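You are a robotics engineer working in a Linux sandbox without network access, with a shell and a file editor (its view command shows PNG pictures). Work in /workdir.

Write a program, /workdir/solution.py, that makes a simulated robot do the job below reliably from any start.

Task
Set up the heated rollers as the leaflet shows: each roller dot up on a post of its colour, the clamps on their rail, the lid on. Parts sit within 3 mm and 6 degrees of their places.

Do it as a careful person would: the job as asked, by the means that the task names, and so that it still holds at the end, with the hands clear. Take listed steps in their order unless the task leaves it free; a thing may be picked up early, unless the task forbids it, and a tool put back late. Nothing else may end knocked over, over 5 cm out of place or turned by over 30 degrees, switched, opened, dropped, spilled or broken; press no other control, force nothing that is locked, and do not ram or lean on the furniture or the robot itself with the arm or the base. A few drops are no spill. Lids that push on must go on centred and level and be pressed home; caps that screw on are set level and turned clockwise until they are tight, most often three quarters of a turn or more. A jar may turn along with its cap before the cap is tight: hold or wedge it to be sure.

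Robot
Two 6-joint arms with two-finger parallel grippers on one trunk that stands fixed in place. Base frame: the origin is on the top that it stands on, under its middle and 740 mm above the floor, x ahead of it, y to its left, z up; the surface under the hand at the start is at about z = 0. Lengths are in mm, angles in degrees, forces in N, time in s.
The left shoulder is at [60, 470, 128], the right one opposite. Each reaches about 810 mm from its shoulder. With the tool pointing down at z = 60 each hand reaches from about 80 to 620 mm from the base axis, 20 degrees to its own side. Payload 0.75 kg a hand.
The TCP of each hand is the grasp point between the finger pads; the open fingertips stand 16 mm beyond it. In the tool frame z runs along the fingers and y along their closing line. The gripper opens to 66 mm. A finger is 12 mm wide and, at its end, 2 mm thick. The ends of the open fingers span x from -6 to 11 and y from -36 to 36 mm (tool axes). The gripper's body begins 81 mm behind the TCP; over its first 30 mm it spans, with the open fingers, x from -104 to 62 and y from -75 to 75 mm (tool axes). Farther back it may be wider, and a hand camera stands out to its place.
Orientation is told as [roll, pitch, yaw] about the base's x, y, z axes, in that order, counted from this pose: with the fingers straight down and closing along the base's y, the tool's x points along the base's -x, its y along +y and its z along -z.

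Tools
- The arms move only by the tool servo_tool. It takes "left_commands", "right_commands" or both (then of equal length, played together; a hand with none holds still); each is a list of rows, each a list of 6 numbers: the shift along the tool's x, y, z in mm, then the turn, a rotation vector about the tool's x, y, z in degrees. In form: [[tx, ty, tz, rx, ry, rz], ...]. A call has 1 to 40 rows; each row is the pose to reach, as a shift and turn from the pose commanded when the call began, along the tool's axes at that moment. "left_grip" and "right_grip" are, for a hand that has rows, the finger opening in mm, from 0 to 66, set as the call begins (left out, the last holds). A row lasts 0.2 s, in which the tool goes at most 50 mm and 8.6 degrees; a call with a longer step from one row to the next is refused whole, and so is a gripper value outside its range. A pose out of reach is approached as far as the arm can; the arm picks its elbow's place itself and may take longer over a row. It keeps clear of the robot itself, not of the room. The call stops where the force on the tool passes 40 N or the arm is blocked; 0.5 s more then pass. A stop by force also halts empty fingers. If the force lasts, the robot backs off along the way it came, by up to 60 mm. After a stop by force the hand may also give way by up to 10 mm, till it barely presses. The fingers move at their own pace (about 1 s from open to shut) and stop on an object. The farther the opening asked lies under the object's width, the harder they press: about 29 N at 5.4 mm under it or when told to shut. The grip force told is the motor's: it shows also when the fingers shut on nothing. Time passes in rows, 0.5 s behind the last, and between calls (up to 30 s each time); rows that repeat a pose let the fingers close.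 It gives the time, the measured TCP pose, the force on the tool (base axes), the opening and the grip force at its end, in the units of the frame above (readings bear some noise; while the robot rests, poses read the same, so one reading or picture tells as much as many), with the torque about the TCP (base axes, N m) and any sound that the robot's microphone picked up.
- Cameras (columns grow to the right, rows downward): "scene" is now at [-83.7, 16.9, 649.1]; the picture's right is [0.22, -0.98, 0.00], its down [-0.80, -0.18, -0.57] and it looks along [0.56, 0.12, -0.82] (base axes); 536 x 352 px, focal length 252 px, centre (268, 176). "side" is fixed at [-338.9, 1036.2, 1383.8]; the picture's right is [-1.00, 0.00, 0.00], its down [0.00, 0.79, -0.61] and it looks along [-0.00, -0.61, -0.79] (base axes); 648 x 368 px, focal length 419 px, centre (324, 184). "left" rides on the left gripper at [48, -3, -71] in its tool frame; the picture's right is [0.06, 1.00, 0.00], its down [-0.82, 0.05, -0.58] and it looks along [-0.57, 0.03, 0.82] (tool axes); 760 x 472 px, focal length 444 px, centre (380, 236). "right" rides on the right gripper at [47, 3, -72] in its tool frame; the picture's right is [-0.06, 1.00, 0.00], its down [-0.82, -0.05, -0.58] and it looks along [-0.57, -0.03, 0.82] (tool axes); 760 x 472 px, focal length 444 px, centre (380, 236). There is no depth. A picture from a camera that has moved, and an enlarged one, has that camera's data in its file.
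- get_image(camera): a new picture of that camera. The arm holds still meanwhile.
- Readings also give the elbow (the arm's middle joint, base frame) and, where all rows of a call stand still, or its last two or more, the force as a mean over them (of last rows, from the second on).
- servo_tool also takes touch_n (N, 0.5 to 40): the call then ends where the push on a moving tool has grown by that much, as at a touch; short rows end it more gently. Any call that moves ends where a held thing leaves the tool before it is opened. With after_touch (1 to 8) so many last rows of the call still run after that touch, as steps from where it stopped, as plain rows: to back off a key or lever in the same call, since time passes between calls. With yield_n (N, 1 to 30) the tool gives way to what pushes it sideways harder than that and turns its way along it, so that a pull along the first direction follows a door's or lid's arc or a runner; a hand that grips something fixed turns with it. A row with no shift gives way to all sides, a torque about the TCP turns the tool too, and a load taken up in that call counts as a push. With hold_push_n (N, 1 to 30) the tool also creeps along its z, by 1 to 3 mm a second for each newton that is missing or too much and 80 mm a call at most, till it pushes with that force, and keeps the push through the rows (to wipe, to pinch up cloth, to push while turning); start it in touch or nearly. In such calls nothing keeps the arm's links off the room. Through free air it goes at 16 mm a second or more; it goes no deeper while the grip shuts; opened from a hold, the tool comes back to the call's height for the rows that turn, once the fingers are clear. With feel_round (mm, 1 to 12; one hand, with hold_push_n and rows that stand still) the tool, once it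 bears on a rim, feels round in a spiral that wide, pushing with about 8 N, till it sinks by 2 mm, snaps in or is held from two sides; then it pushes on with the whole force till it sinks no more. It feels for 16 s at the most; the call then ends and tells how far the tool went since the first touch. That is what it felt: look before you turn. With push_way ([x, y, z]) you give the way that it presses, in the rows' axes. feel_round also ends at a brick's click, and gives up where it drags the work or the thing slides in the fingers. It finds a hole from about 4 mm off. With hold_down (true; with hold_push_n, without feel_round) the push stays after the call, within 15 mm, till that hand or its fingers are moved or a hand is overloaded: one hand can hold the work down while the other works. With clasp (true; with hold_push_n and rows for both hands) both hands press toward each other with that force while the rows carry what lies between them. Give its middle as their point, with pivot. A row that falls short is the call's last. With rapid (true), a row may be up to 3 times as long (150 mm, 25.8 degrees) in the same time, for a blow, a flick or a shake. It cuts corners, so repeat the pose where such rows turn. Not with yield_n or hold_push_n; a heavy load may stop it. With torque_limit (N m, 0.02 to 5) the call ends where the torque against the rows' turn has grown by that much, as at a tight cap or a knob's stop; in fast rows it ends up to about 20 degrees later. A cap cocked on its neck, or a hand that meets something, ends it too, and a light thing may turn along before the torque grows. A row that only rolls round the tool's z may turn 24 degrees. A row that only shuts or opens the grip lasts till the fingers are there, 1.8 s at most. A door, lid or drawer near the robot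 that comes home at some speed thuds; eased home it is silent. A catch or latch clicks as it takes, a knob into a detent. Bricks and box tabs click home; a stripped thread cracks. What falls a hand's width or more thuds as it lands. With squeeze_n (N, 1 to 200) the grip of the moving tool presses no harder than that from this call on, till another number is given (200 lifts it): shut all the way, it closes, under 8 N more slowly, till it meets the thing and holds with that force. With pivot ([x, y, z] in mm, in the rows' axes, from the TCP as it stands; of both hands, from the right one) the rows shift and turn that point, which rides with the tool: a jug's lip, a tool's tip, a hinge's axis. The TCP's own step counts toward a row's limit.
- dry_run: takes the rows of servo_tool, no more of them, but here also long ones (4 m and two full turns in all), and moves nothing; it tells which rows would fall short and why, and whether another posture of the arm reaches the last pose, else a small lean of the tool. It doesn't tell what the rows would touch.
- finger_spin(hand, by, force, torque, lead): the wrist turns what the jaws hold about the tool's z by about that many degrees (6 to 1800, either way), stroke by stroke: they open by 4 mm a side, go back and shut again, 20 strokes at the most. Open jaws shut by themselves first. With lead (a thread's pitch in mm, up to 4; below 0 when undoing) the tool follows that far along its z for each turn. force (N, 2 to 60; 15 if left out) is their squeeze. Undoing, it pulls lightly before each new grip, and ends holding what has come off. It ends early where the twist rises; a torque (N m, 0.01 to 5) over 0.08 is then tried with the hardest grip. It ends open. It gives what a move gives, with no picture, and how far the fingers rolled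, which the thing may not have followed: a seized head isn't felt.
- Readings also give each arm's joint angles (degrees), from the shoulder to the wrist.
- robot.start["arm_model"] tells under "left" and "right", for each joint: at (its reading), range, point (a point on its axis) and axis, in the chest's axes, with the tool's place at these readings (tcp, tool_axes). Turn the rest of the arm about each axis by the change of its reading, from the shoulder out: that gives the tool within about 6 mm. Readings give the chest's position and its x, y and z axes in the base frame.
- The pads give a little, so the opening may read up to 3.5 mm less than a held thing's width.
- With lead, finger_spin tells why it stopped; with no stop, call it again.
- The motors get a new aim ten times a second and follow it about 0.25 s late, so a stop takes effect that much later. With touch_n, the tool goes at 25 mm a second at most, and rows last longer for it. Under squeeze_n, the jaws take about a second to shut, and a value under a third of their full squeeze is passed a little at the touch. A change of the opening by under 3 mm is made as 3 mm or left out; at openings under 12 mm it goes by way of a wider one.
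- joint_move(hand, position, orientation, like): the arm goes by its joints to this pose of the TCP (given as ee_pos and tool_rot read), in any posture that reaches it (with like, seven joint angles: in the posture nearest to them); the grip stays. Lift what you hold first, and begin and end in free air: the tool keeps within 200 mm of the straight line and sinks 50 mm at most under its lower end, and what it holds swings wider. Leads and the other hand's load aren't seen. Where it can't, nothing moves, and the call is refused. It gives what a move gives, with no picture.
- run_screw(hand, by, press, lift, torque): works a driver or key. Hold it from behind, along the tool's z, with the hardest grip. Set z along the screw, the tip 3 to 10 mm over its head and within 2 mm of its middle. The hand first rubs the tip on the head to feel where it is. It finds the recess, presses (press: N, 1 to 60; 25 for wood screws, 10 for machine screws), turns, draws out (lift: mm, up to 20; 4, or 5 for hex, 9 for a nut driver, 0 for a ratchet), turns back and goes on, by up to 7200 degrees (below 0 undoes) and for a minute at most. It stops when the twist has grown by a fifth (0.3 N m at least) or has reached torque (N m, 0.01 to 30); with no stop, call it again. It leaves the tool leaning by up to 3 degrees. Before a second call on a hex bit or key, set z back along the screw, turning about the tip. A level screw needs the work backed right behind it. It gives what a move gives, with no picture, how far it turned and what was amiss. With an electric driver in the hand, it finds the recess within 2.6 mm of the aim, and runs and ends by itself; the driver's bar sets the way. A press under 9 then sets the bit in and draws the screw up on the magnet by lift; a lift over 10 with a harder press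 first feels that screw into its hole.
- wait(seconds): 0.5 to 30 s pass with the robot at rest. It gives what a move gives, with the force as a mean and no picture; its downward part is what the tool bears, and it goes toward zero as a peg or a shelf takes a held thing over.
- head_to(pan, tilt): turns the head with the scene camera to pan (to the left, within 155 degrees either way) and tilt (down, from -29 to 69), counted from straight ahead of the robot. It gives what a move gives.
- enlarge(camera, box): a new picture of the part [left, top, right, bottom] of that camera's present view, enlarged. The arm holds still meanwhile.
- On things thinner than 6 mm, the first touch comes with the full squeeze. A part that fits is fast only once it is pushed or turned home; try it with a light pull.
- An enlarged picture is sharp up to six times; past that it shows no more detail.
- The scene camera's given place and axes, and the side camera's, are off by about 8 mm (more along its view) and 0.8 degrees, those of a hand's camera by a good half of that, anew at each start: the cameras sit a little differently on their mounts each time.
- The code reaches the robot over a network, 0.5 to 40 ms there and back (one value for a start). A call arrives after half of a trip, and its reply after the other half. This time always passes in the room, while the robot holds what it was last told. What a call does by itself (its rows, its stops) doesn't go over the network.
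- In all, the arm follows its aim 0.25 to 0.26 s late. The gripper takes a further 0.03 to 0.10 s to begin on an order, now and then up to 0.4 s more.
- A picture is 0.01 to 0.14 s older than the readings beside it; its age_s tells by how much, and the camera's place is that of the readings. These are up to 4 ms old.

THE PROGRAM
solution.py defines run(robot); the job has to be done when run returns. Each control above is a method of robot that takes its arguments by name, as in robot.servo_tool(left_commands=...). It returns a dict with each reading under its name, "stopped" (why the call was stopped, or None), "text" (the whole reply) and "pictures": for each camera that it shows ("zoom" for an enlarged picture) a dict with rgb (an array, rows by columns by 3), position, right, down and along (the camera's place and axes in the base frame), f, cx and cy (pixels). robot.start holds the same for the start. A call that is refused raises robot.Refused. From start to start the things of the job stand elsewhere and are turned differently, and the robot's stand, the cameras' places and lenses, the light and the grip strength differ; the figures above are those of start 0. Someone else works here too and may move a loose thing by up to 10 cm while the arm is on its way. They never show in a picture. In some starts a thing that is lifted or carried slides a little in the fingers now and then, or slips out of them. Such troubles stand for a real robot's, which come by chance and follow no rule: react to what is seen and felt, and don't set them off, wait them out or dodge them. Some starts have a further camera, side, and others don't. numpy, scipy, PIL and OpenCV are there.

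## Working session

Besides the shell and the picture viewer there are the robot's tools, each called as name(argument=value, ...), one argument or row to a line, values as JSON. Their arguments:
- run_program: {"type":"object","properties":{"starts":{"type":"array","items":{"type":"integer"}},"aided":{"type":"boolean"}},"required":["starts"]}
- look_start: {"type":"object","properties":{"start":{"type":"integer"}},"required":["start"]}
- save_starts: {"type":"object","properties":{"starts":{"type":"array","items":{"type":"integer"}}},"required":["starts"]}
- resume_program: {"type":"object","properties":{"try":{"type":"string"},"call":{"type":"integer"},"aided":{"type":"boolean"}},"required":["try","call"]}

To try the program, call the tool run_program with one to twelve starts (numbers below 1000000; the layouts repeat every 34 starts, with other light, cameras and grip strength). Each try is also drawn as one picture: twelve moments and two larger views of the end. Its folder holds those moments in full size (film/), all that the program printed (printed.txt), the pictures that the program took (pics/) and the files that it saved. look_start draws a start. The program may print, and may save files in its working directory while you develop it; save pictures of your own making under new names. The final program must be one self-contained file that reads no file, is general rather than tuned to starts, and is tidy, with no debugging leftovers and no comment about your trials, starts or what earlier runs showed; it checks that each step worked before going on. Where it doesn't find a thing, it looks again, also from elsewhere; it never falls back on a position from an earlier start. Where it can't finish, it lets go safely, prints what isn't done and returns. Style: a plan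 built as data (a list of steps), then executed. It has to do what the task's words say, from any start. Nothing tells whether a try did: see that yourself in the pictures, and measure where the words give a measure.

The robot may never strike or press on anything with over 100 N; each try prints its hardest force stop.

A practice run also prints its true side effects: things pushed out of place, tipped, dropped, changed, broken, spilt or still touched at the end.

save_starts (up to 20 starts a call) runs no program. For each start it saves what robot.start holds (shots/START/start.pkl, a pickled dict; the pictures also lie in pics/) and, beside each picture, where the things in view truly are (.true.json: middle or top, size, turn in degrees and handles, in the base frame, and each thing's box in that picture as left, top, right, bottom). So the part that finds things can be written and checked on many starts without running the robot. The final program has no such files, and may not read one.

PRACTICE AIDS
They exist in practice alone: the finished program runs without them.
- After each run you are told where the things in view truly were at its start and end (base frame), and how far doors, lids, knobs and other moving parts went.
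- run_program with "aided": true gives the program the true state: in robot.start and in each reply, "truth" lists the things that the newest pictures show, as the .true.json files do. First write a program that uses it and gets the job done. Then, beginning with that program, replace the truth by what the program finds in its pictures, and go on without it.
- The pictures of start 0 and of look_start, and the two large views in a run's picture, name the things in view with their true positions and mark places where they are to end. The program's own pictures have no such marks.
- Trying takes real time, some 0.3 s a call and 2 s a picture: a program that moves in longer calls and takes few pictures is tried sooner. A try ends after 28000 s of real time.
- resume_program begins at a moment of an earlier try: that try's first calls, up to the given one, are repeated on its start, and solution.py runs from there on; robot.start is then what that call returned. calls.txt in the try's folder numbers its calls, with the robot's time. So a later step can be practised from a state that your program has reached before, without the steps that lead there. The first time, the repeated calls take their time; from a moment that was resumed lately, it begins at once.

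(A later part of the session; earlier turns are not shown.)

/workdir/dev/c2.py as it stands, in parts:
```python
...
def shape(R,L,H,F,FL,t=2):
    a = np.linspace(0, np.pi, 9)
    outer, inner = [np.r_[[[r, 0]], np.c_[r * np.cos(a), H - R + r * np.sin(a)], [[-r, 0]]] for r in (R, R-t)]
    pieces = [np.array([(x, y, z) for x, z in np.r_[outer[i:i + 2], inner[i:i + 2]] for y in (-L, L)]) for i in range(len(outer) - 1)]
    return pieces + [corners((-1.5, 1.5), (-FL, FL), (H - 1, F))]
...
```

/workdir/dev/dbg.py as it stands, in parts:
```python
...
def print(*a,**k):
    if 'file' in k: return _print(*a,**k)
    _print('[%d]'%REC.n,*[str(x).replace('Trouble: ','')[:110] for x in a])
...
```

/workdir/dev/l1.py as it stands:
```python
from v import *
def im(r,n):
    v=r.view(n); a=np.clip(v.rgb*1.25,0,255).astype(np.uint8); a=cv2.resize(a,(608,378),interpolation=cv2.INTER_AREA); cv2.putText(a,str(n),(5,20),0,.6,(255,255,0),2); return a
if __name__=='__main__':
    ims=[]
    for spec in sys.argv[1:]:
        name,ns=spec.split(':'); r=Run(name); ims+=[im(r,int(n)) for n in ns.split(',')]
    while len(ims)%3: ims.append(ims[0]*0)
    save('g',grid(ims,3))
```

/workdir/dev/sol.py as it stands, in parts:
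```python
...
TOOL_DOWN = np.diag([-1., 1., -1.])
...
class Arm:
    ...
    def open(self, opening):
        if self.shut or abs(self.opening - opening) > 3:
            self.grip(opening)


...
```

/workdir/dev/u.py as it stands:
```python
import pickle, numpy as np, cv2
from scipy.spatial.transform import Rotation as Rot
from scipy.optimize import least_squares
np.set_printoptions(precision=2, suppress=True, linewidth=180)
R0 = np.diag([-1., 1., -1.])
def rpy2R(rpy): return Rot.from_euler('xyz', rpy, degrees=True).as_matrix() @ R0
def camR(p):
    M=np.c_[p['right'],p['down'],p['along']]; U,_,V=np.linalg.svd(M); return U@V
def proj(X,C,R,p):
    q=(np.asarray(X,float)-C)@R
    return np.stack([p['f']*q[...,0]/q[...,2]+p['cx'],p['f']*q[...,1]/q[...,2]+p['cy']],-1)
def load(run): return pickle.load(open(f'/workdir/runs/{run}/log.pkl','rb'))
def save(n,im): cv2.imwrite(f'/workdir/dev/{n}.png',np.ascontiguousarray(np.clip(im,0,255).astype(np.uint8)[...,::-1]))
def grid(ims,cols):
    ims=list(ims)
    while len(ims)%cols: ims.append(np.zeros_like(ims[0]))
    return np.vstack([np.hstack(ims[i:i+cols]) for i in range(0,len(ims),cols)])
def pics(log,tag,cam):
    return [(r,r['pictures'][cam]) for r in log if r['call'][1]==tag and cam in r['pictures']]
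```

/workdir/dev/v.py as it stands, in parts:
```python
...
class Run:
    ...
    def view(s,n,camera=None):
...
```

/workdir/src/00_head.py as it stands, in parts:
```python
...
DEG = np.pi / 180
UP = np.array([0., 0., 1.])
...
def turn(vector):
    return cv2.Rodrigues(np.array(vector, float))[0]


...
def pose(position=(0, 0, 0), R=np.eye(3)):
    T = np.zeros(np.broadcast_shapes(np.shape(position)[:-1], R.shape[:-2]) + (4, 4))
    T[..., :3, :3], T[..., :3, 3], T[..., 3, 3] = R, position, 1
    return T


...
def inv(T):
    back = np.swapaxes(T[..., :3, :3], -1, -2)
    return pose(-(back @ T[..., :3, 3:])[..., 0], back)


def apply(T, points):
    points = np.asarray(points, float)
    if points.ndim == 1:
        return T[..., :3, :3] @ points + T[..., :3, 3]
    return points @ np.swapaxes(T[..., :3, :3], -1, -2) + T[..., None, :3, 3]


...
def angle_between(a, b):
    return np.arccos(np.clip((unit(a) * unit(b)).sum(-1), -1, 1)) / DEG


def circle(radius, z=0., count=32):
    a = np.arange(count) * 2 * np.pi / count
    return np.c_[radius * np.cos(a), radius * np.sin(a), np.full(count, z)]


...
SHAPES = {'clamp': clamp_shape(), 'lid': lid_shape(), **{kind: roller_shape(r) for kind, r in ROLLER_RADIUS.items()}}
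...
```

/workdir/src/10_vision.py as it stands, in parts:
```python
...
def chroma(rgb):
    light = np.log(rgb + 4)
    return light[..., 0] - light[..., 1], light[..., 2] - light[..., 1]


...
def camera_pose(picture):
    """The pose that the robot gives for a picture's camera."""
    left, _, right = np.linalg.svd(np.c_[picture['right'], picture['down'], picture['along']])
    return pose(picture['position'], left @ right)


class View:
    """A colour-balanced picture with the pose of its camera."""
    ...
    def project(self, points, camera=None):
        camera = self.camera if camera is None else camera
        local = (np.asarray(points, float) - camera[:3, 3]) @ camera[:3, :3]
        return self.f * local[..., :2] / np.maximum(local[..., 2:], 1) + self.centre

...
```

```bash
cd /workdir && ls runs | tail -20; cat dev/v.py; cd dev && python l1.py 018_start13:44,46 017_start13:60 017_start0:57,63; cat ../runs/018_start3/trace.txt | tail -30 | cut -c1-220
```

```text
008_start4
008_start5
008_start9
010_start13
010_start3
012_start3
012_start4
013_start4
014_start4
015_start0
015_start3
015_start4
016_start0
016_start13
016_start3
017_start0
017_start13
018_start13
018_start3
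018_start4
from sol import *
from u import save,grid
import pickle,glob,sys,json
np.set_printoptions(precision=1, suppress=True, linewidth=200)
class Run:
    def __init__(s,name):
        s.dir=glob.glob(f'/workdir/runs/{name}')[0]; s.log,s.fits=pickle.load(open(s.dir+'/log.pkl','rb'))[:2]
        files=[f for f in sorted(glob.glob(s.dir+'/pics/*.png'),key=lambda f:int(f.split('/')[-1].split('_')[0])) if not f.split('/')[-1].startswith('000')]
        calls=[i+1 for i,(n,k,r) in enumerate(s.log) if r['pictures']]
        assert len(files)==len(calls),(len(files),len(calls))
        s.file=dict(zip(calls,files)); s.gain={}
    def pic(s,n):
        cam,p=list(s.log[n-1][2]['pictures'].items())[0]
        return cam,dict(p,rgb=cv2.imread(s.file[n])[...,::-1].copy())
    def view(s,n,camera=None):
        cam,p=s.pic(n); cam='scene' if cam=='zoom' else cam
        if cam not in s.gain:
            j=json.load(open(f'{s.dir}/pics/000_{cam}.json')); j={k.lower():v for k,v in j.items()}
            st=[dict(q,rgb=None) for q in [p]][0]
            s0=pickle.load(open(s.dir+'/gain.pkl','rb')) if glob.glob(s.dir+'/gain.pkl') else None
            if s0 and cam in s0: s.gain[cam]=s0[cam]
            else:
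                s.gain[cam]=white_balance(pickle.load(open('/workdir/shots/%s/start.pkl'%s.dir.split('start')[-1],'rb'))['pictures'][cam])
        return View(p,camera_pose(p) if camera is None else camera,s.gain[cam])
    def fit(s,n,k=0):
        _,kind,T0,T1,cams=[f for f in s.fits if f[0]==n][k]
        return s.view(n,cams[0][0]),kind,T0,T1
def show(v,kind,Ts,half=None,size=380):
    T=Ts[-1]
    if half: v=v.crop(apply(T,MIDDLES[kind]),half)
    sc=size/v.size[1]
    im=cv2.resize(np.clip(v.rgb*1.2,0,255).astype(np.uint8),None,fx=sc,fy=sc,interpolation=cv2.INTER_CUBIC)
    for T,col in zip(Ts[::-1],((255,255,255),(0,80,255))):
        pts,n=outline(v,SHAPES[kind],T,4)
        for q in v.project(apply(T,pts)): cv2.circle(im,tuple(np.round(q*sc-.5).astype(int)),1,col,-1)
    for e in shape_edges(v,kind,Ts[-1],3): cv2.circle(im,tuple(np.round(e[3:5]*sc-.5).astype(int)),1,(255,0,0),-1)
    return im[:size,:size] if half else im
if __name__=='__main__':
    r=Run(sys.argv[1]); half=float(sys.argv[2]); ims=[]
    for n in map(int,sys.argv[3:]):
        if any(f[0]==n for f in r.fits):
            v,kind,T0,T1=r.fit(n); ims.append(show(v,kind,[T0,T1],half))
        else:
            v=r.view(n); ims.append(cv2.resize(np.clip(v.rgb*1.2,0,255).astype(np.uint8),None,fx=380/v.size[1],fy=380/v.size[1]))
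        cv2.putText(ims[-1],str(n),(5,20),0,.6,(255,255,0),2)
    w=max(i.shape[1] for i in ims); ims=[np.pad(i,((0,380-i.shape[0]),(0,w-i.shape[1]),(0,0))) for i in ims]
    save('g',grid(ims,min(len(ims),4 if half else 3)))
[10 4s]  PICK ('lid', 0.0, 0.0) l at [394.  243.3   0. ] lean 25 w 13.6
[11 11s]   travel l [283.3  40.8 233.8] lean 10 q [-62.  19.  64.  -2.  87.  13.] miss [-0.9 -1.5  1.4]
[12 11s]   look l marks 22 found 21 heater 11 res 0.1/0.3 jit [-0.  0. -0. -0. -0.  0.] H [330.8 -32.2  -3.2]
[14 17s]   travel l [334.   24.4 236.8] lean 30 q [ -48.   27.   56.  -26.   89. -108.] miss [-0.2  1.4 -1. ]
[15 17s]   look l marks 12 found 11 heater 11 res 0.1/0.3 jit [ 0.   0.  -0.1 -0.  -0.  -0. ] H [332.1 -34.9  -3.4]
[17 24s]   travel l [358.5  52.  171.1] lean 30 q [-43.  26.  69. -28.  79.  82.] miss [ 0.2  0.5 -2.6]
[18 24s]   look l marks 13 found 12 heater 9 res 0.1/0.5 jit [-0.1 -0.  -0.2 -0.  -0.   0. ] H [333.5 -35.2  -3.6]
[19 30s]   travel l [228.1 -32.5 186.9] lean 20 q [-79.  34.  50.  21.  92. -77.] miss [-2.5 -1.6  1. ]
[20 30s]   look l marks 12 found 10 heater 8 res 0.1/0.2 jit [-0.1  0.   0.1  0.   0.   0.1] H [333.7 -35.6  -3.7]
[22 37s]   travel l [278.7 -30.3 205.1] lean 20 q [-72.  33.  49.  19.  88. 124.] miss [ 2.  -1.8  2.1]
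[23 37s]   look l marks 11 found 11 heater 10 res 0.1/0.2 jit [-0.  -0.   0.  -0.   0.   0.1] H [333.8 -35.5  -3.7]
[25 45s]   travel l [117.4 245.8 159.6] lean 60 q [-117.  -10.  136.   52.   92. -132.] miss [ 1.3  2.9 -0.2]
[26 46s]    grip 37.6 -> 38.0 0.0
[27 46s]   look l marks 1 found 0 heater 0 res 0.0/0.0 jit [0. 0. 0. 0. 0. 0.] H [333.8 -35.5  -3.7]
[27 46s]   fit lid agree 97 d [13.8 -8.   0.8] [ 0.2 -0.2 -0.4] at [407.9 235.3  53.3]
[27 46s]  PICK ('lid', 0.0, 0.0) l at [408.  235.6   0.8] lean 30 w 13.6
[28 48s]   travel l [131.1 237.7 160.4] lean 60 q [-113.   -9.  134.   54.   90. -130.] miss [ 0.2 -1.3  0.1]
[29 48s]   look l marks 1 found 0 heater 0 res 0.0/0.0 jit [0. 0. 0. 0. 0. 0.] H [333.8 -35.5  -3.7]
[29 48s]   fit lid agree 108 d [0.4 0.1 0.5] [ 0.1 -0.   1.2] at [408.3 235.4  53.8]
[29 48s]  PICK ('lid', 0.0, 0.0) l at [408.5 235.8   1.3] lean 30 w 13.6
[30 54s]   travel l [408.1 236.2 167.8] lean 30 q [-22.   6.  98. -28.  68.  81.] miss [-0.2 -4.3  3.7]
[31 56s]    glide l z126 miss [-0.4  1.3 -0.7] rot [-0.2 -0.3 -0. ] F [ 0.4 -0.7  0.3]
[32 56s]    cover 0.95
[33 58s]    glide l z108 miss [ 1.2  1.2 -0.4] rot [ 0.3  0.2 -0. ] F [-0.2 -0.1  1.9]
[34 59s]    grip 0 -> 13.5 24.3
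[35 60s]    glide l z187 miss [ 1.5 -0.3 -4.2] rot [ 0.6  0.7 -0.5] F [-0.1  0.  -4.9]
[38 62s]   fit lid agree 103 d [-1.2  1.1  0.3] [ 0.  -0.7 -0.1] at [409.8 236.3 129.9]
[38 62s]  PUT ('lid', 0.0, 0.0) home [332.7 -35.5 145.5] lean 30
[39 66s] TROUBLE a lid part has slipped out of the fingers
[40 68s]    grip 12.0 -> 12.0 0.0
```

View /workdir/dev/g.png

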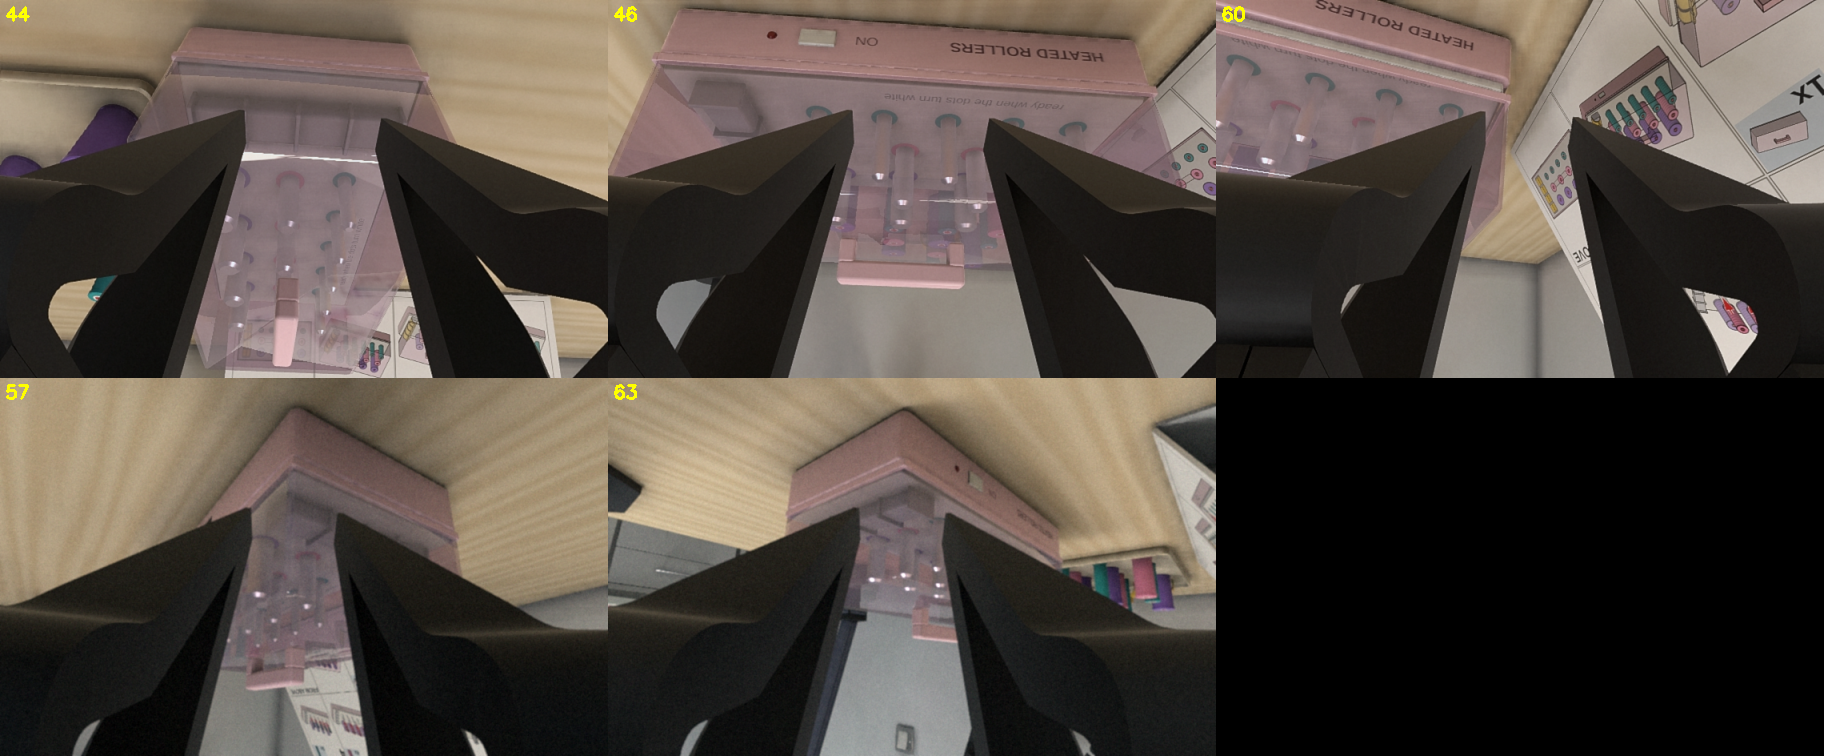

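```bash
cd /workdir && ls runs/018_start3 runs/018_start3/film; tail -8 runs/018_start3/calls.txt | cut -c1-200; cat runs/018_start3/printed.txt; python - <<'E'
import pickle
log,f=pickle.load(open('runs/018_start3/log.pkl','rb'))
print(log[38][2]['text'])
print(len(log[38][1]['left_commands']))
for r in log[38][1]['left_commands']: print(r)
E
cat runs/018_start4/trace.txt | cut -c1-200
```

```text
runs/018_start3:
calls.txt
film
film.png
log.pkl
pics
printed.txt
solution.py
trace.txt

runs/018_start3/film:
00_0s.png
01_4s.png
02_11s.png
03_22s.png
04_29s.png
05_37s.png
06_42s.png
07_48s.png
08_54s.png
09_62s.png
10_68s.png
11_72s.png
34 58.6 s servo_tool
35 60.5 s servo_tool
36 61.6 s head_to
37 61.6 s get_image
38 61.6 s enlarge
39 66.5 s servo_tool
40 67.8 s servo_tool
41 71.8 s servo_tool
[39] a lid part has slipped out of the fingers
[41] Not in place: purple, purple, purple, purple, pink, pink, pink, pink, teal, teal, teal, teal, teal, clamp, cla
[41] calls 41 sim 72 real 51
time_s: 66.5
left_ee_pos: [391.7, 16.9, 236.4]
left_tool_rot: [9.0, -19.0, -30.4]
left_force: [1.9, -3.5, 2.3]
left_torque: [0.07, -0.01, 0.02]
left_gripper_width: 0.0
left_grasp_force: 18.4
left_joint angles: [59.8, 38.7, 0.0, 32.1, -17.2, 96.5, 27.0]
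left_elbow: [178.0, 268.0, 325.2]
right_ee_pos: [320.8, -460.3, 279.8]
right_tool_rot: [-0.1, 0.0, 0.1]
right_force: [0.5, 1.2, 1.2]
right_torque: [-0.02, 0.03, -0.01]
right_gripper_width: 66.0
right_grasp_force: 0.1
right_joint angles: [2.2, -17.8, 0.0, 98.7, -0.1, 99.2, 2.1]
right_elbow: [24.8, -470.9, 432.0]
left joints allow a turn about the tool's z of: [200.0, -140.0]
chest position: [0.0, -0.2, 128.0]
chest axes: [[1.0, 0.0, 0.0], [0.0, 1.0, 0.0], [0.0, 0.0, 1.0]]
head pan, tilt: [0.0, 56.0]
stopped in row 18 (left hand): the held thing left the tool; the commanded pose is now the measured one
25
[-3.793, 3.701, 8.678, 1.091, 1.679, -2.138]
[-17.805, 8.829, 12.596, 1.101, 4.399, -5.562]
[-31.954, 13.295, 16.624, 0.58, 7.02, -9.029]
[-46.195, 17.042, 20.698, -0.426, 9.462, -12.527]
[-60.478, 20.022, 24.763, -1.86, 11.663, -16.041]
[-74.743, 22.203, 28.77, -3.658, 13.575, -19.562]
[-88.934, 23.567, 32.679, -5.757, 15.167, -23.083]
[-102.993, 24.107, 36.461, -8.094, 16.418, -26.598]
[-116.866, 23.826, 40.089, -10.611, 17.32, -30.103]
[-130.504, 22.738, 43.545, -13.254, 17.87, -33.598]
[-143.864, 20.862, 46.817, -15.975, 18.076, -37.082]
[-156.895, 18.223, 49.894, -18.73, 17.947, -40.553]
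[-169.542, 14.857, 52.767, -21.478, 17.497, -44.008]
[-181.799, 10.787, 55.439, -24.192, 16.743, -47.453]
[-193.618, 6.055, 57.904, -26.84, 15.703, -50.886]
[-204.969, 0.698, 60.165, -29.399, 14.396, -54.307]
[-215.844, -5.254, 62.227, -31.851, 12.839, -57.721]
[-226.2, -11.75, 64.089, -34.174, 11.056, -61.123]
[-236.041, -18.768, 65.759, -36.358, 9.06, -64.519]
[-245.339, -26.26, 67.242, -38.39, 6.874, -67.908]
[-254.084, -34.19, 68.544, -40.26, 4.515, -71.289]
[-262.279, -42.538, 69.673, -41.963, 1.996, -74.67]
[-269.889, -51.238, 70.633, -43.488, -0.658, -78.039]
[-273.491, -55.731, 71.055, -44.186, -2.037, -79.728]
[-273.491, -55.731, 71.055, -44.186, -2.037, -79.728]
[8 5s]   fit lid agree 112 d [-0.6 -3.7  0. ] [ 0.   0.  -2.4] at [438.4 408.7  52.5]
[8 5s] SURVEY H [296.  145.5  20. ] missing {} scene [ 0.1 -3.1 -8.3  0.2  0.1 -0. ] [('clamp', array([ 348.3, -372. ,    2. ])), ('clamp', array([ 407.7, -371.4,    2. ])), ('clamp', array([ 465. , -
[8 5s]  PICK ('lid', 0.0, 0.0) l at [438.4 408.7   0. ] lean 0 w 13.6
[9 10s]   travel l [273.9 238.8 218.2] lean 20 q [-38. -17. 112. -16.  73.  55.] miss [-0.6 -1.  -0.9]
[10 10s]   look l marks 6 found 6 heater 6 res 0.2/0.4 jit [-0.   0.1 -0.  -0.   0.   0. ] H [298.5 139.7  19.6]
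[11 14s]   travel l [271.  133.9 247.3] lean 10 q [-58.  15.  67.   1. 108. -23.] miss [-0.5 -0.9  2.7]
[12 14s]   look l marks 11 found 11 heater 11 res 0.1/0.3 jit [ 0.  0. -0.  0. -0. -0.] H [298.9 137.9  19.5]
[13 19s]   travel l [288.6 189.7 237. ] lean 30 q [ -38.   -7.  102.  -23.   77. -104.] miss [ 1.1  1.7 -1.4]
[14 19s]   look l marks 12 found 12 heater 12 res 0.1/0.2 jit [ 0.   0.1  0.1  0.  -0.  -0.1] H [296.9 137.3  19.7]
[16 28s]   travel l [363.5 176.9 218.2] lean 20 q [-38.  18.  70. -13. 100. 114.] miss [-0.9 -1.2 -0.5]
[17 28s]   look l marks 8 found 8 heater 8 res 0.1/0.4 jit [-0.1  0.   0.1 -0.   0.   0.1] H [297.2 137.4  19.6]
[19 35s]   travel l [104.4 174.6 143.6] lean 50 q [-114.   -6.  128.   57.   75. -117.] miss [-1.2  1.2  0.2]
[20 35s]   look l marks 8 found 0 heater 0 res 0.0/0.0 jit [0. 0. 0. 0. 0. 0.] H [297.2 137.4  19.6]
[22 43s]   travel l [245.7 140.  245.2] lean 20 q [-70.  -6.  96.  18.  75. 143.] miss [ 0.6 -2.4  0.7]
[23 43s]   look l marks 11 found 0 heater 0 res 0.0/0.0 jit [0. 0. 0. 0. 0. 0.] H [297.2 137.4  19.6]
[24 47s]   travel l [267.6  99.1 205.2] lean 20 q [-69.  26.  61.  19. 110.  43.] miss [-0.2 -1.  -0.5]
[25 47s]   look l marks 11 found 0 heater 0 res 0.0/0.0 jit [0. 0. 0. 0. 0. 0.] H [297.2 137.4  19.6]
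[25 47s] TROUBLE the left camera does not make out the heater
```

```bash
cd /workdir && python - <<'E'
import cv2,numpy as np,glob
a=[cv2.imread(f) for f in ['runs/018_start3/film/09_62s.png','runs/018_start3/film/10_68s.png']+sorted(glob.glob('runs/018_start4/film/*'))[5:9]]
print([x.shape for x in a], sorted(glob.glob('runs/018_start4/film/*')))
a=[cv2.resize(x,(600,int(600*x.shape[0]/x.shape[1]))) for x in a]
cv2.imwrite('dev/g.png',np.vstack([np.hstack(a[:3]),np.hstack(a[3:])]))
E
```

```text
[(400, 640, 3), (400, 640, 3), (400, 640, 3), (400, 640, 3), (400, 640, 3), (400, 640, 3)] ['runs/018_start4/film/00_0s.png', 'runs/018_start4/film/01_5s.png', 'runs/018_start4/film/02_5s.png', 'runs/018_start4/film/03_11s.png', 'runs/018_start4/film/04_19s.png', 'runs/018_start4/film/05_28s.png', 'runs/018_start4/film/06_28s.png', 'runs/018_start4/film/07_33s.png', 'runs/018_start4/film/08_40s.png', 'runs/018_start4/film/09_47s.png', 'runs/018_start4/film/10_47s.png', 'runs/018_start4/film/11_52s.png']
```

View /workdir/dev/g.png

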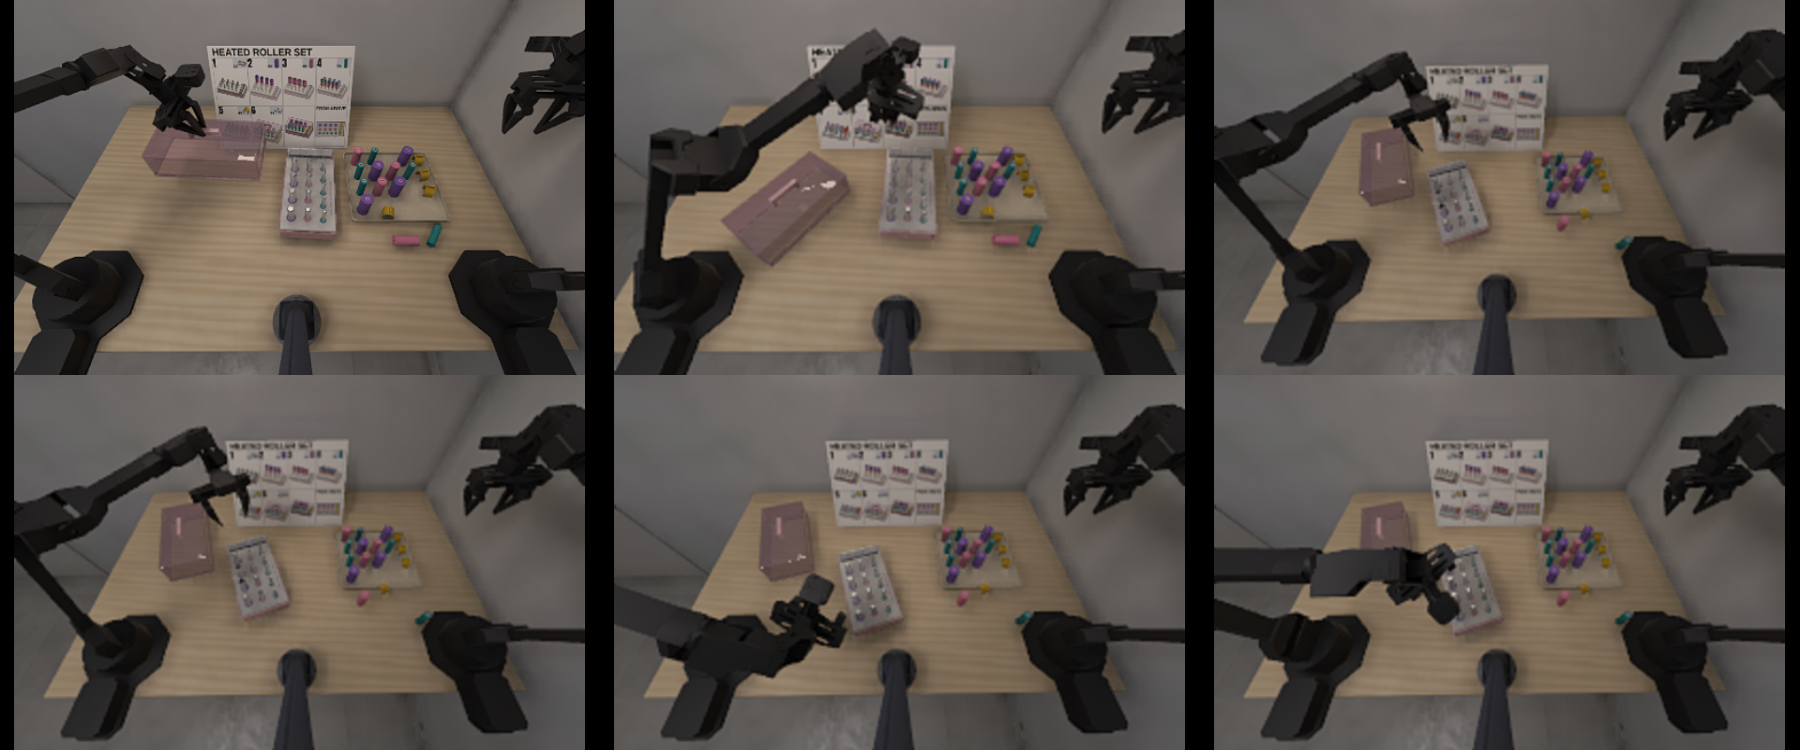

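```bash
cd /workdir/dev && cat > x1.py <<'E'
from v import *
r=Run('018_start3')
rep=r.log[34][2]
R = Rotation.from_euler('xyz', rep['left_tool_rot'], degrees=True).as_matrix()
T0=pose(rep['left_ee_pos'],R@TOOL_DOWN)
fit=[f for f in r.fits if f[0]==38][0]
L=fit[3]; G=inv(T0)@L
print(T0[:3,3],L[:3,3])
for i,row in enumerate(r.log[38][1]['left_commands']):
    T=T0@pose(row[:3],turn(np.array(row[3:])*DEG))
    c=apply(T@G,SHAPES['lid'][0]); k=c[:,0].argmax()
    print(i+1,T[:3,3],'far corner',c[k],'low',c[:,2].min().round(), 'tilt %.0f'%angle_between((T@G)[:3,2],UP))
s=pickle.load(open('../shots/3/start.pkl','rb'))['pictures']['scene']
v=View(s,camera_pose(s))
im=cv2.resize(s['rgb'],None,fx=2,fy=2,interpolation=cv2.INTER_CUBIC)
for x in (500,550,600):
  for y in range(-300,301,50):
    cv2.circle(im,tuple((v.project([x,y,0])*2).astype(int)),2,(255,0,0),-1)
save('g',im)
E
python x1.py; grep -n "row\|held" ../runs/018_start3/calls.txt | head
```

```text
[411.2 239.8 179.5] [409.  236.6  77.4]
1 [414.3 232.3 173.4] far corner [489.9 370.1 149.8] low 63.0 tilt 3
2 [418.5 217.7 176.2] far corner [491.7  75.4 133.5] low 57.0 tilt 6
3 [422. 203. 179.] far corner [502.4  67.3 128.3] low 52.0 tilt 9
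4 [424.7 188.2 181.7] far corner [512.7  60.1 124.3] low 49.0 tilt 12
5 [426.7 173.4 184.5] far corner [522.6  53.8 121.8] low 47.0 tilt 14
6 [427.9 158.8 187.4] far corner [531.8  48.2 120.8] low 47.0 tilt 15
7 [428.3 144.3 190.3] far corner [540.1  43.3 121.4] low 48.0 tilt 17
8 [427.9 130.  193.3] far corner [547.5  39.1 123.5] low 50.0 tilt 18
9 [426.7 116.1 196.3] far corner [553.7  35.5 126.9] low 53.0 tilt 18
10 [424.7 102.5 199.4] far corner [558.6  32.4 131.5] low 54.0 tilt 19
11 [422.   89.2 202.6] far corner [562.1  29.8 137.2] low 56.0 tilt 18
12 [418.5  76.4 205.8] far corner [564.2  27.7 143.8] low 59.0 tilt 18
13 [414.3  64.1 209. ] far corner [564.7  26.1 151. ] low 63.0 tilt 18
14 [409.4  52.3 212.2] far corner [563.8  25.  158.7] low 67.0 tilt 17
15 [403.9  41.  215.4] far corner [561.4  24.4 166.6] low 73.0 tilt 16
16 [397.9  30.2 218.6] far corner [557.5  24.2 174.6] low 80.0 tilt 14
17 [391.2  20.  221.7] far corner [552.1  24.4 182.5] low 87.0 tilt 13
18 [384.1  10.4 224.8] far corner [545.4  25.1 190.2] low 95.0 tilt 11
19 [376.5   1.4 227.9] far corner [537.4  26.3 197.5] low 103.0 tilt 9
20 [368.4  -7.  230.9] far corner [528.1  27.8 204.2] low 112.0 tilt 7
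21 [360.  -14.9 233.8] far corner [517.8  29.6 210.4] low 121.0 tilt 5
22 [351.1 -22.1 236.6] far corner [506.9  36.4 138.9] low 130.0 tilt 3
23 [342.  -28.7 239.3] far corner [496.4  36.3 143.5] low 131.0 tilt 2
24 [337.3 -31.8 240.6] far corner [490.8  36.3 145.6] low 132.0 tilt 3
25 [337.3 -31.8 240.6] far corner [490.8  36.3 145.6] low 132.0 tilt 3
```

View /workdir/dev/g.png

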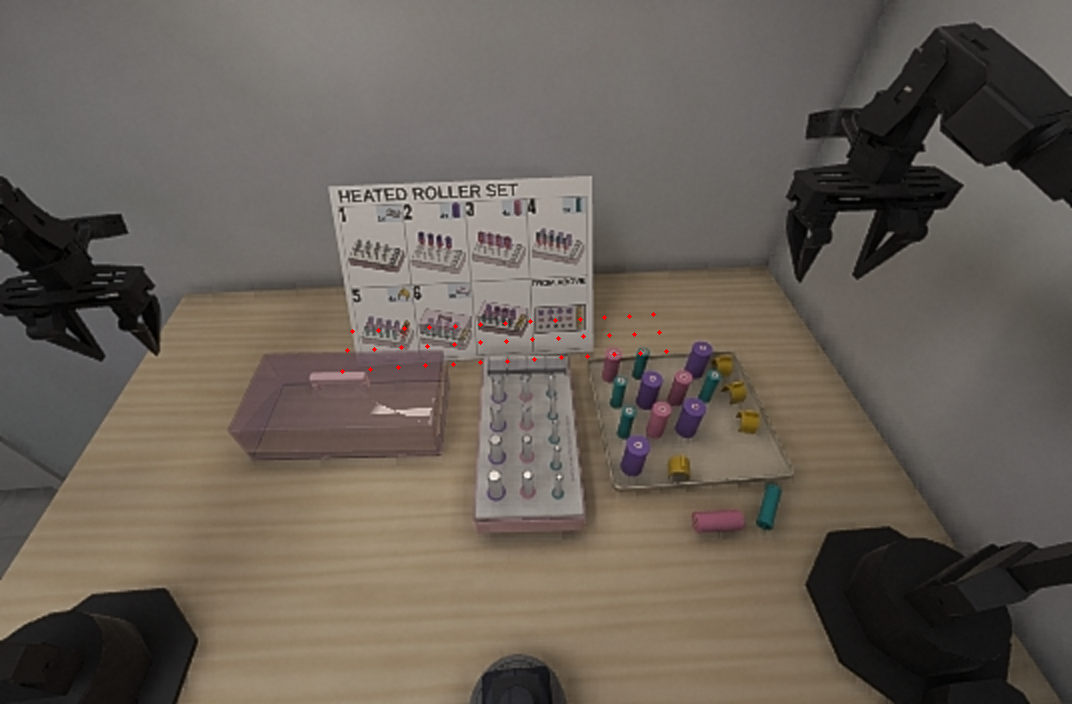

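```bash
cd /workdir && grep -H "slipped\|left the tool\|turned in" runs/*/trace.txt runs/*/printed.txt | cut -c1-160 | head -20; grep -h TROUBLE runs/01[5-8]*/trace.txt | sed 's/.*TROUBLE//' | sort | uniq -c | sort -rn; cat dev/w2.py dev/ed.py; grep -h "GAPES" runs/018*/trace.txt runs/017*/trace.txt | cut -c1-200
```

```text
runs/018_start3/trace.txt:[39 66s] TROUBLE a lid part has slipped out of the fingers
runs/018_start3/printed.txt:[39] a lid part has slipped out of the fingers
     10  a clamp part does not sit in its place
      7  the clamp part is not seen in the hand
      5  the clamp part does not go in
      4  a lid part is not where it was
      3  the views of a teal part disagree
      3  no loose lid part is to be seen
      1  there is no room to look from
      1  the left camera does not make out the heater
      1  the heater is not where it was
      1  the fingers have not shut on a clamp part
      1  a purple roller is not where it was
      1  a pink part is not where it was
      1  a pink part does not sit in its place
      1  a lid part has slipped out of the fingers
      1  a clamp part has gone from before the fingers
from w1 import *
def desc(arm,T):
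    return '%s q%s lean%.0f'%(arm.name[0],np.round(arm.joints(T)/DEG).astype(int),angle_between(T[:3,2],-UP))
for n in map(int,sys.argv[1:]):
    w,v=world(n); P=Planner(w); t00=time.time(); out=[]
    for place in PLACES:
        kind=place[0]; line=kind[:2]
        for hop in range(4):
            t0=time.time()
            try:
                th,arm,g,tool=P.choose_pick(place,[t for t in w.things if t.kind==kind and not t.place])
                vp=P.viewpoint(arm,tool,apply(w.where(th),MIDDLES[kind]*2)[None],1,g.width+12)
                w.remove(th); arm.held=Held(kind,g,tool); arm.opening=g.width
                home,t2=P.choose_put(arm,place)
                vp2=P.viewpoint(arm,t2,np.array([w.landmark(o) for o in w.landmarks(True)]),5); 
                s=P.sight(arm,vp2[None],np.array([w.landmark(o) for o in w.landmarks(True)]))[0]
                arm.held=None
            except Trouble as e: line+=' '+str(e); arm.held=None; break
            T=t2@inv(g.G); w.add(kind,T,place if home else None)
            line+=' %s%.0f>%.0f'%(arm.name[0],angle_between(tool[:3,2],-UP),angle_between(t2[:3,2],-UP))+('(%d,%d)'%tuple(T[:2,3]) if not home else '/%d'%s)
            if home: break
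        out.append(line)
    print(n,'%.0fs'%(time.time()-t00),' | '.join(out))
def sub(path, old, new, count=1):
    path='/workdir/src/'+path
    s=open(path).read(); assert old in s, (path, old); open(path,'w').write(s.replace(old,new,count))
def between(path, start, end, new):
    """replace from start up to (not including) end"""
    path='/workdir/src/'+path
    s=open(path).read(); i=s.index(start); j=s.index(end,i+1) if end else len(s); open(path,'w').write(s[:i]+new+s[j:])
[44 75s]   GAPES True [0.  0.  0.  0.  0.  1.  2.  3.  3.  2.  2.  3.  3.5 3.5 2. ] umin 0.11
[46 79s]   GAPES False [0. 0. 0. 0. 0. 0. 0. 0. 0. 0. 0. 0. 0. 0. 0.] umin 0.14
```

```bash
cd /workdir/dev && cat > x1.py <<'E'
from v import *
np.set_printoptions(precision=2)
for name,n,pts in (('017_start13',60,[(1400,66-0),(1300,42),(1470,82)]),('018_start13',44,[(300,66),(380,75),(200,60)]),('018_start13',46,[(900,75),(1100,85)]),('017_start0',57,[(340,490-378),(250,500-378)])):
    r=Run(name); v=r.view(n)
    for x,y in pts:
        x=(x%608)*760/608; y=y*472/378
        col=v.rgb[int(y)-20:int(y)+21:2,int(x)-1:int(x)+2].mean(1); u,w=chroma(col)
        print(name,n,'u',np.round(u*100).astype(int)); print('               v',np.round(w*100).astype(int))
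E
python x1.py; cat w1.py
```

```text
017_start13 60 u [21 19 22 21 20 11  8  9  8  7  8 20 25 24 24 22 23 22 20 16 15]
               v [ 0  2  4  4  2 -5 -8 -9 -9 -6 -5 -4 -2 -4 -3  0  3  3  1  1  1]
017_start13 60 u [18 22 21 20 12  8  7  7  7  6 16 24 23 24 24 19 24 21 17 16 15]
               v [ 2  3  3  1 -6 -6 -9 -9 -8 -5 -5 -2 -2 -2 -1  1  2  2  1  1  1]
017_start13 60 u [26 23 20 20 23 22 12  9 10  8  5  7 20 23 24 24 20 22 19 16 16]
               v [-6 -2  0  1  3  0 -6 -9 -8 -8 -7 -5 -4 -3 -2 -2  0  3  2  0  0]
018_start13 44 u [25 24 25 24 25 25 23 22 24 24 19 16 15 15 11 11 12 13 13 13 14]
               v [-5 -6 -5 -5 -6 -6 -1  1 -4 -4  1  0  1  2  3  1  1  2  2  1 -2]
018_start13 44 u [24 24 25 23 24 21 22 25 23 21 19 18 16 13 13 13 13 14 13 15 14]
               v [-6 -6 -5 -6 -3  1 -1 -5 -4  0  0 -1 -3 -1 -1 -1  0  0  0 -4 -6]
018_start13 44 u [25 26 26 26 26 24 22 25 26 21 18 17 15 12 12 13 13 12 13 13 14]
               v [-7 -7 -8 -6 -6 -3 -2 -6 -5 -2 -1 -1 -1 -3 -2 -1  0 -1  0  0 -4]
018_start13 46 u [26 25 25 25 25 25 29 24 25 25 25 23 26 20 19 17 15 15 15 15 15]
               v [-5 -6 -6 -4 -6 -3 -5 -6 -5 -7 -5  2  4  0 -4 -2 -1  0 -1  0 -1]
018_start13 46 u [28 28 27 27 28 27 28 25 26 27 26 25 26 25 20 20 20 17 16 16 16]
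               v [-7 -6 -7 -6 -7 -6 -6 -5 -4 -6 -5 -8 -5 -1  0 -2 -6 -4 -3 -2 -2]
017_start0 57 u [21 21 20 22 26 24 22 19 19 16 15 12 13 14 11 12 12 10 10 12 12]
               v [-2  1  0 -3 -1 -4 -5 -3  2 -1  0  0  1  1  0  1  1  0 -3  0  0]
017_start0 57 u [21 22 23 21 22 22 20 22 22 22 24 22 22 22 21 18 12 13  6  3  6]
               v [-6 -6 -3 -6 -4 -3 -4 -2  0  1  1 -2 -3 -2 -2 -1 -4 -2 -5 -8 -8]
from sol import *
import sol,sys,time,json
from u import *
class Fake:
    def __init__(s,n): s.start=pickle.load(open(f'/workdir/shots/{n}/start.pkl','rb'))
    def head_to(s,**k): pass
def world(n):
    p,_=pickle.load(open(f'/workdir/runs/008_start{n}/scene.pkl','rb')); sol.scene_picture=lambda r,a:p
    w=World(Fake(n)); v=w.survey(); return w,v
def draw(w,v):
    im=np.clip(v.rgb,0,255).astype(np.uint8).copy()
    for t in w.things:
        pts,_=outline(v,SHAPES[t.kind],w.where(t),4)
        for q in v.project(apply(w.where(t),pts)): cv2.circle(im,tuple(q.astype(int)),1,(255,255,255) if t.sure else (255,0,0),-1)
    for s in w.spots: cv2.circle(im,tuple(v.project(s).astype(int)),4,(0,0,255),-1)
    return im
if __name__=='__main__':
    ims=[]
    for n in (3,4,5,9,13,15,18):
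        t0=time.time(); w,v=world(n)
        tr=json.load(open(f'/workdir/shots/{n}/pics/000_scene.true.json'))['things']
        print(n,'%.1fs'%(time.time()-t0),w.belief['heater'],[t['centre'][:2]+[t['yaw']] for t in tr if 'heater' in t['name']],{k:w.missing(k) for k in SHAPES},len(w.spots),w.leaflet_x.__round__(),[(t.kind,round(t.T[2,2],1)) for t in w.things if t not in w.belief])
        ims.append(cv2.resize(draw(w,v)[330:1250,250:1900],None,fx=.6,fy=.6,interpolation=cv2.INTER_AREA))
    save('g',grid(ims[:6],2))
```

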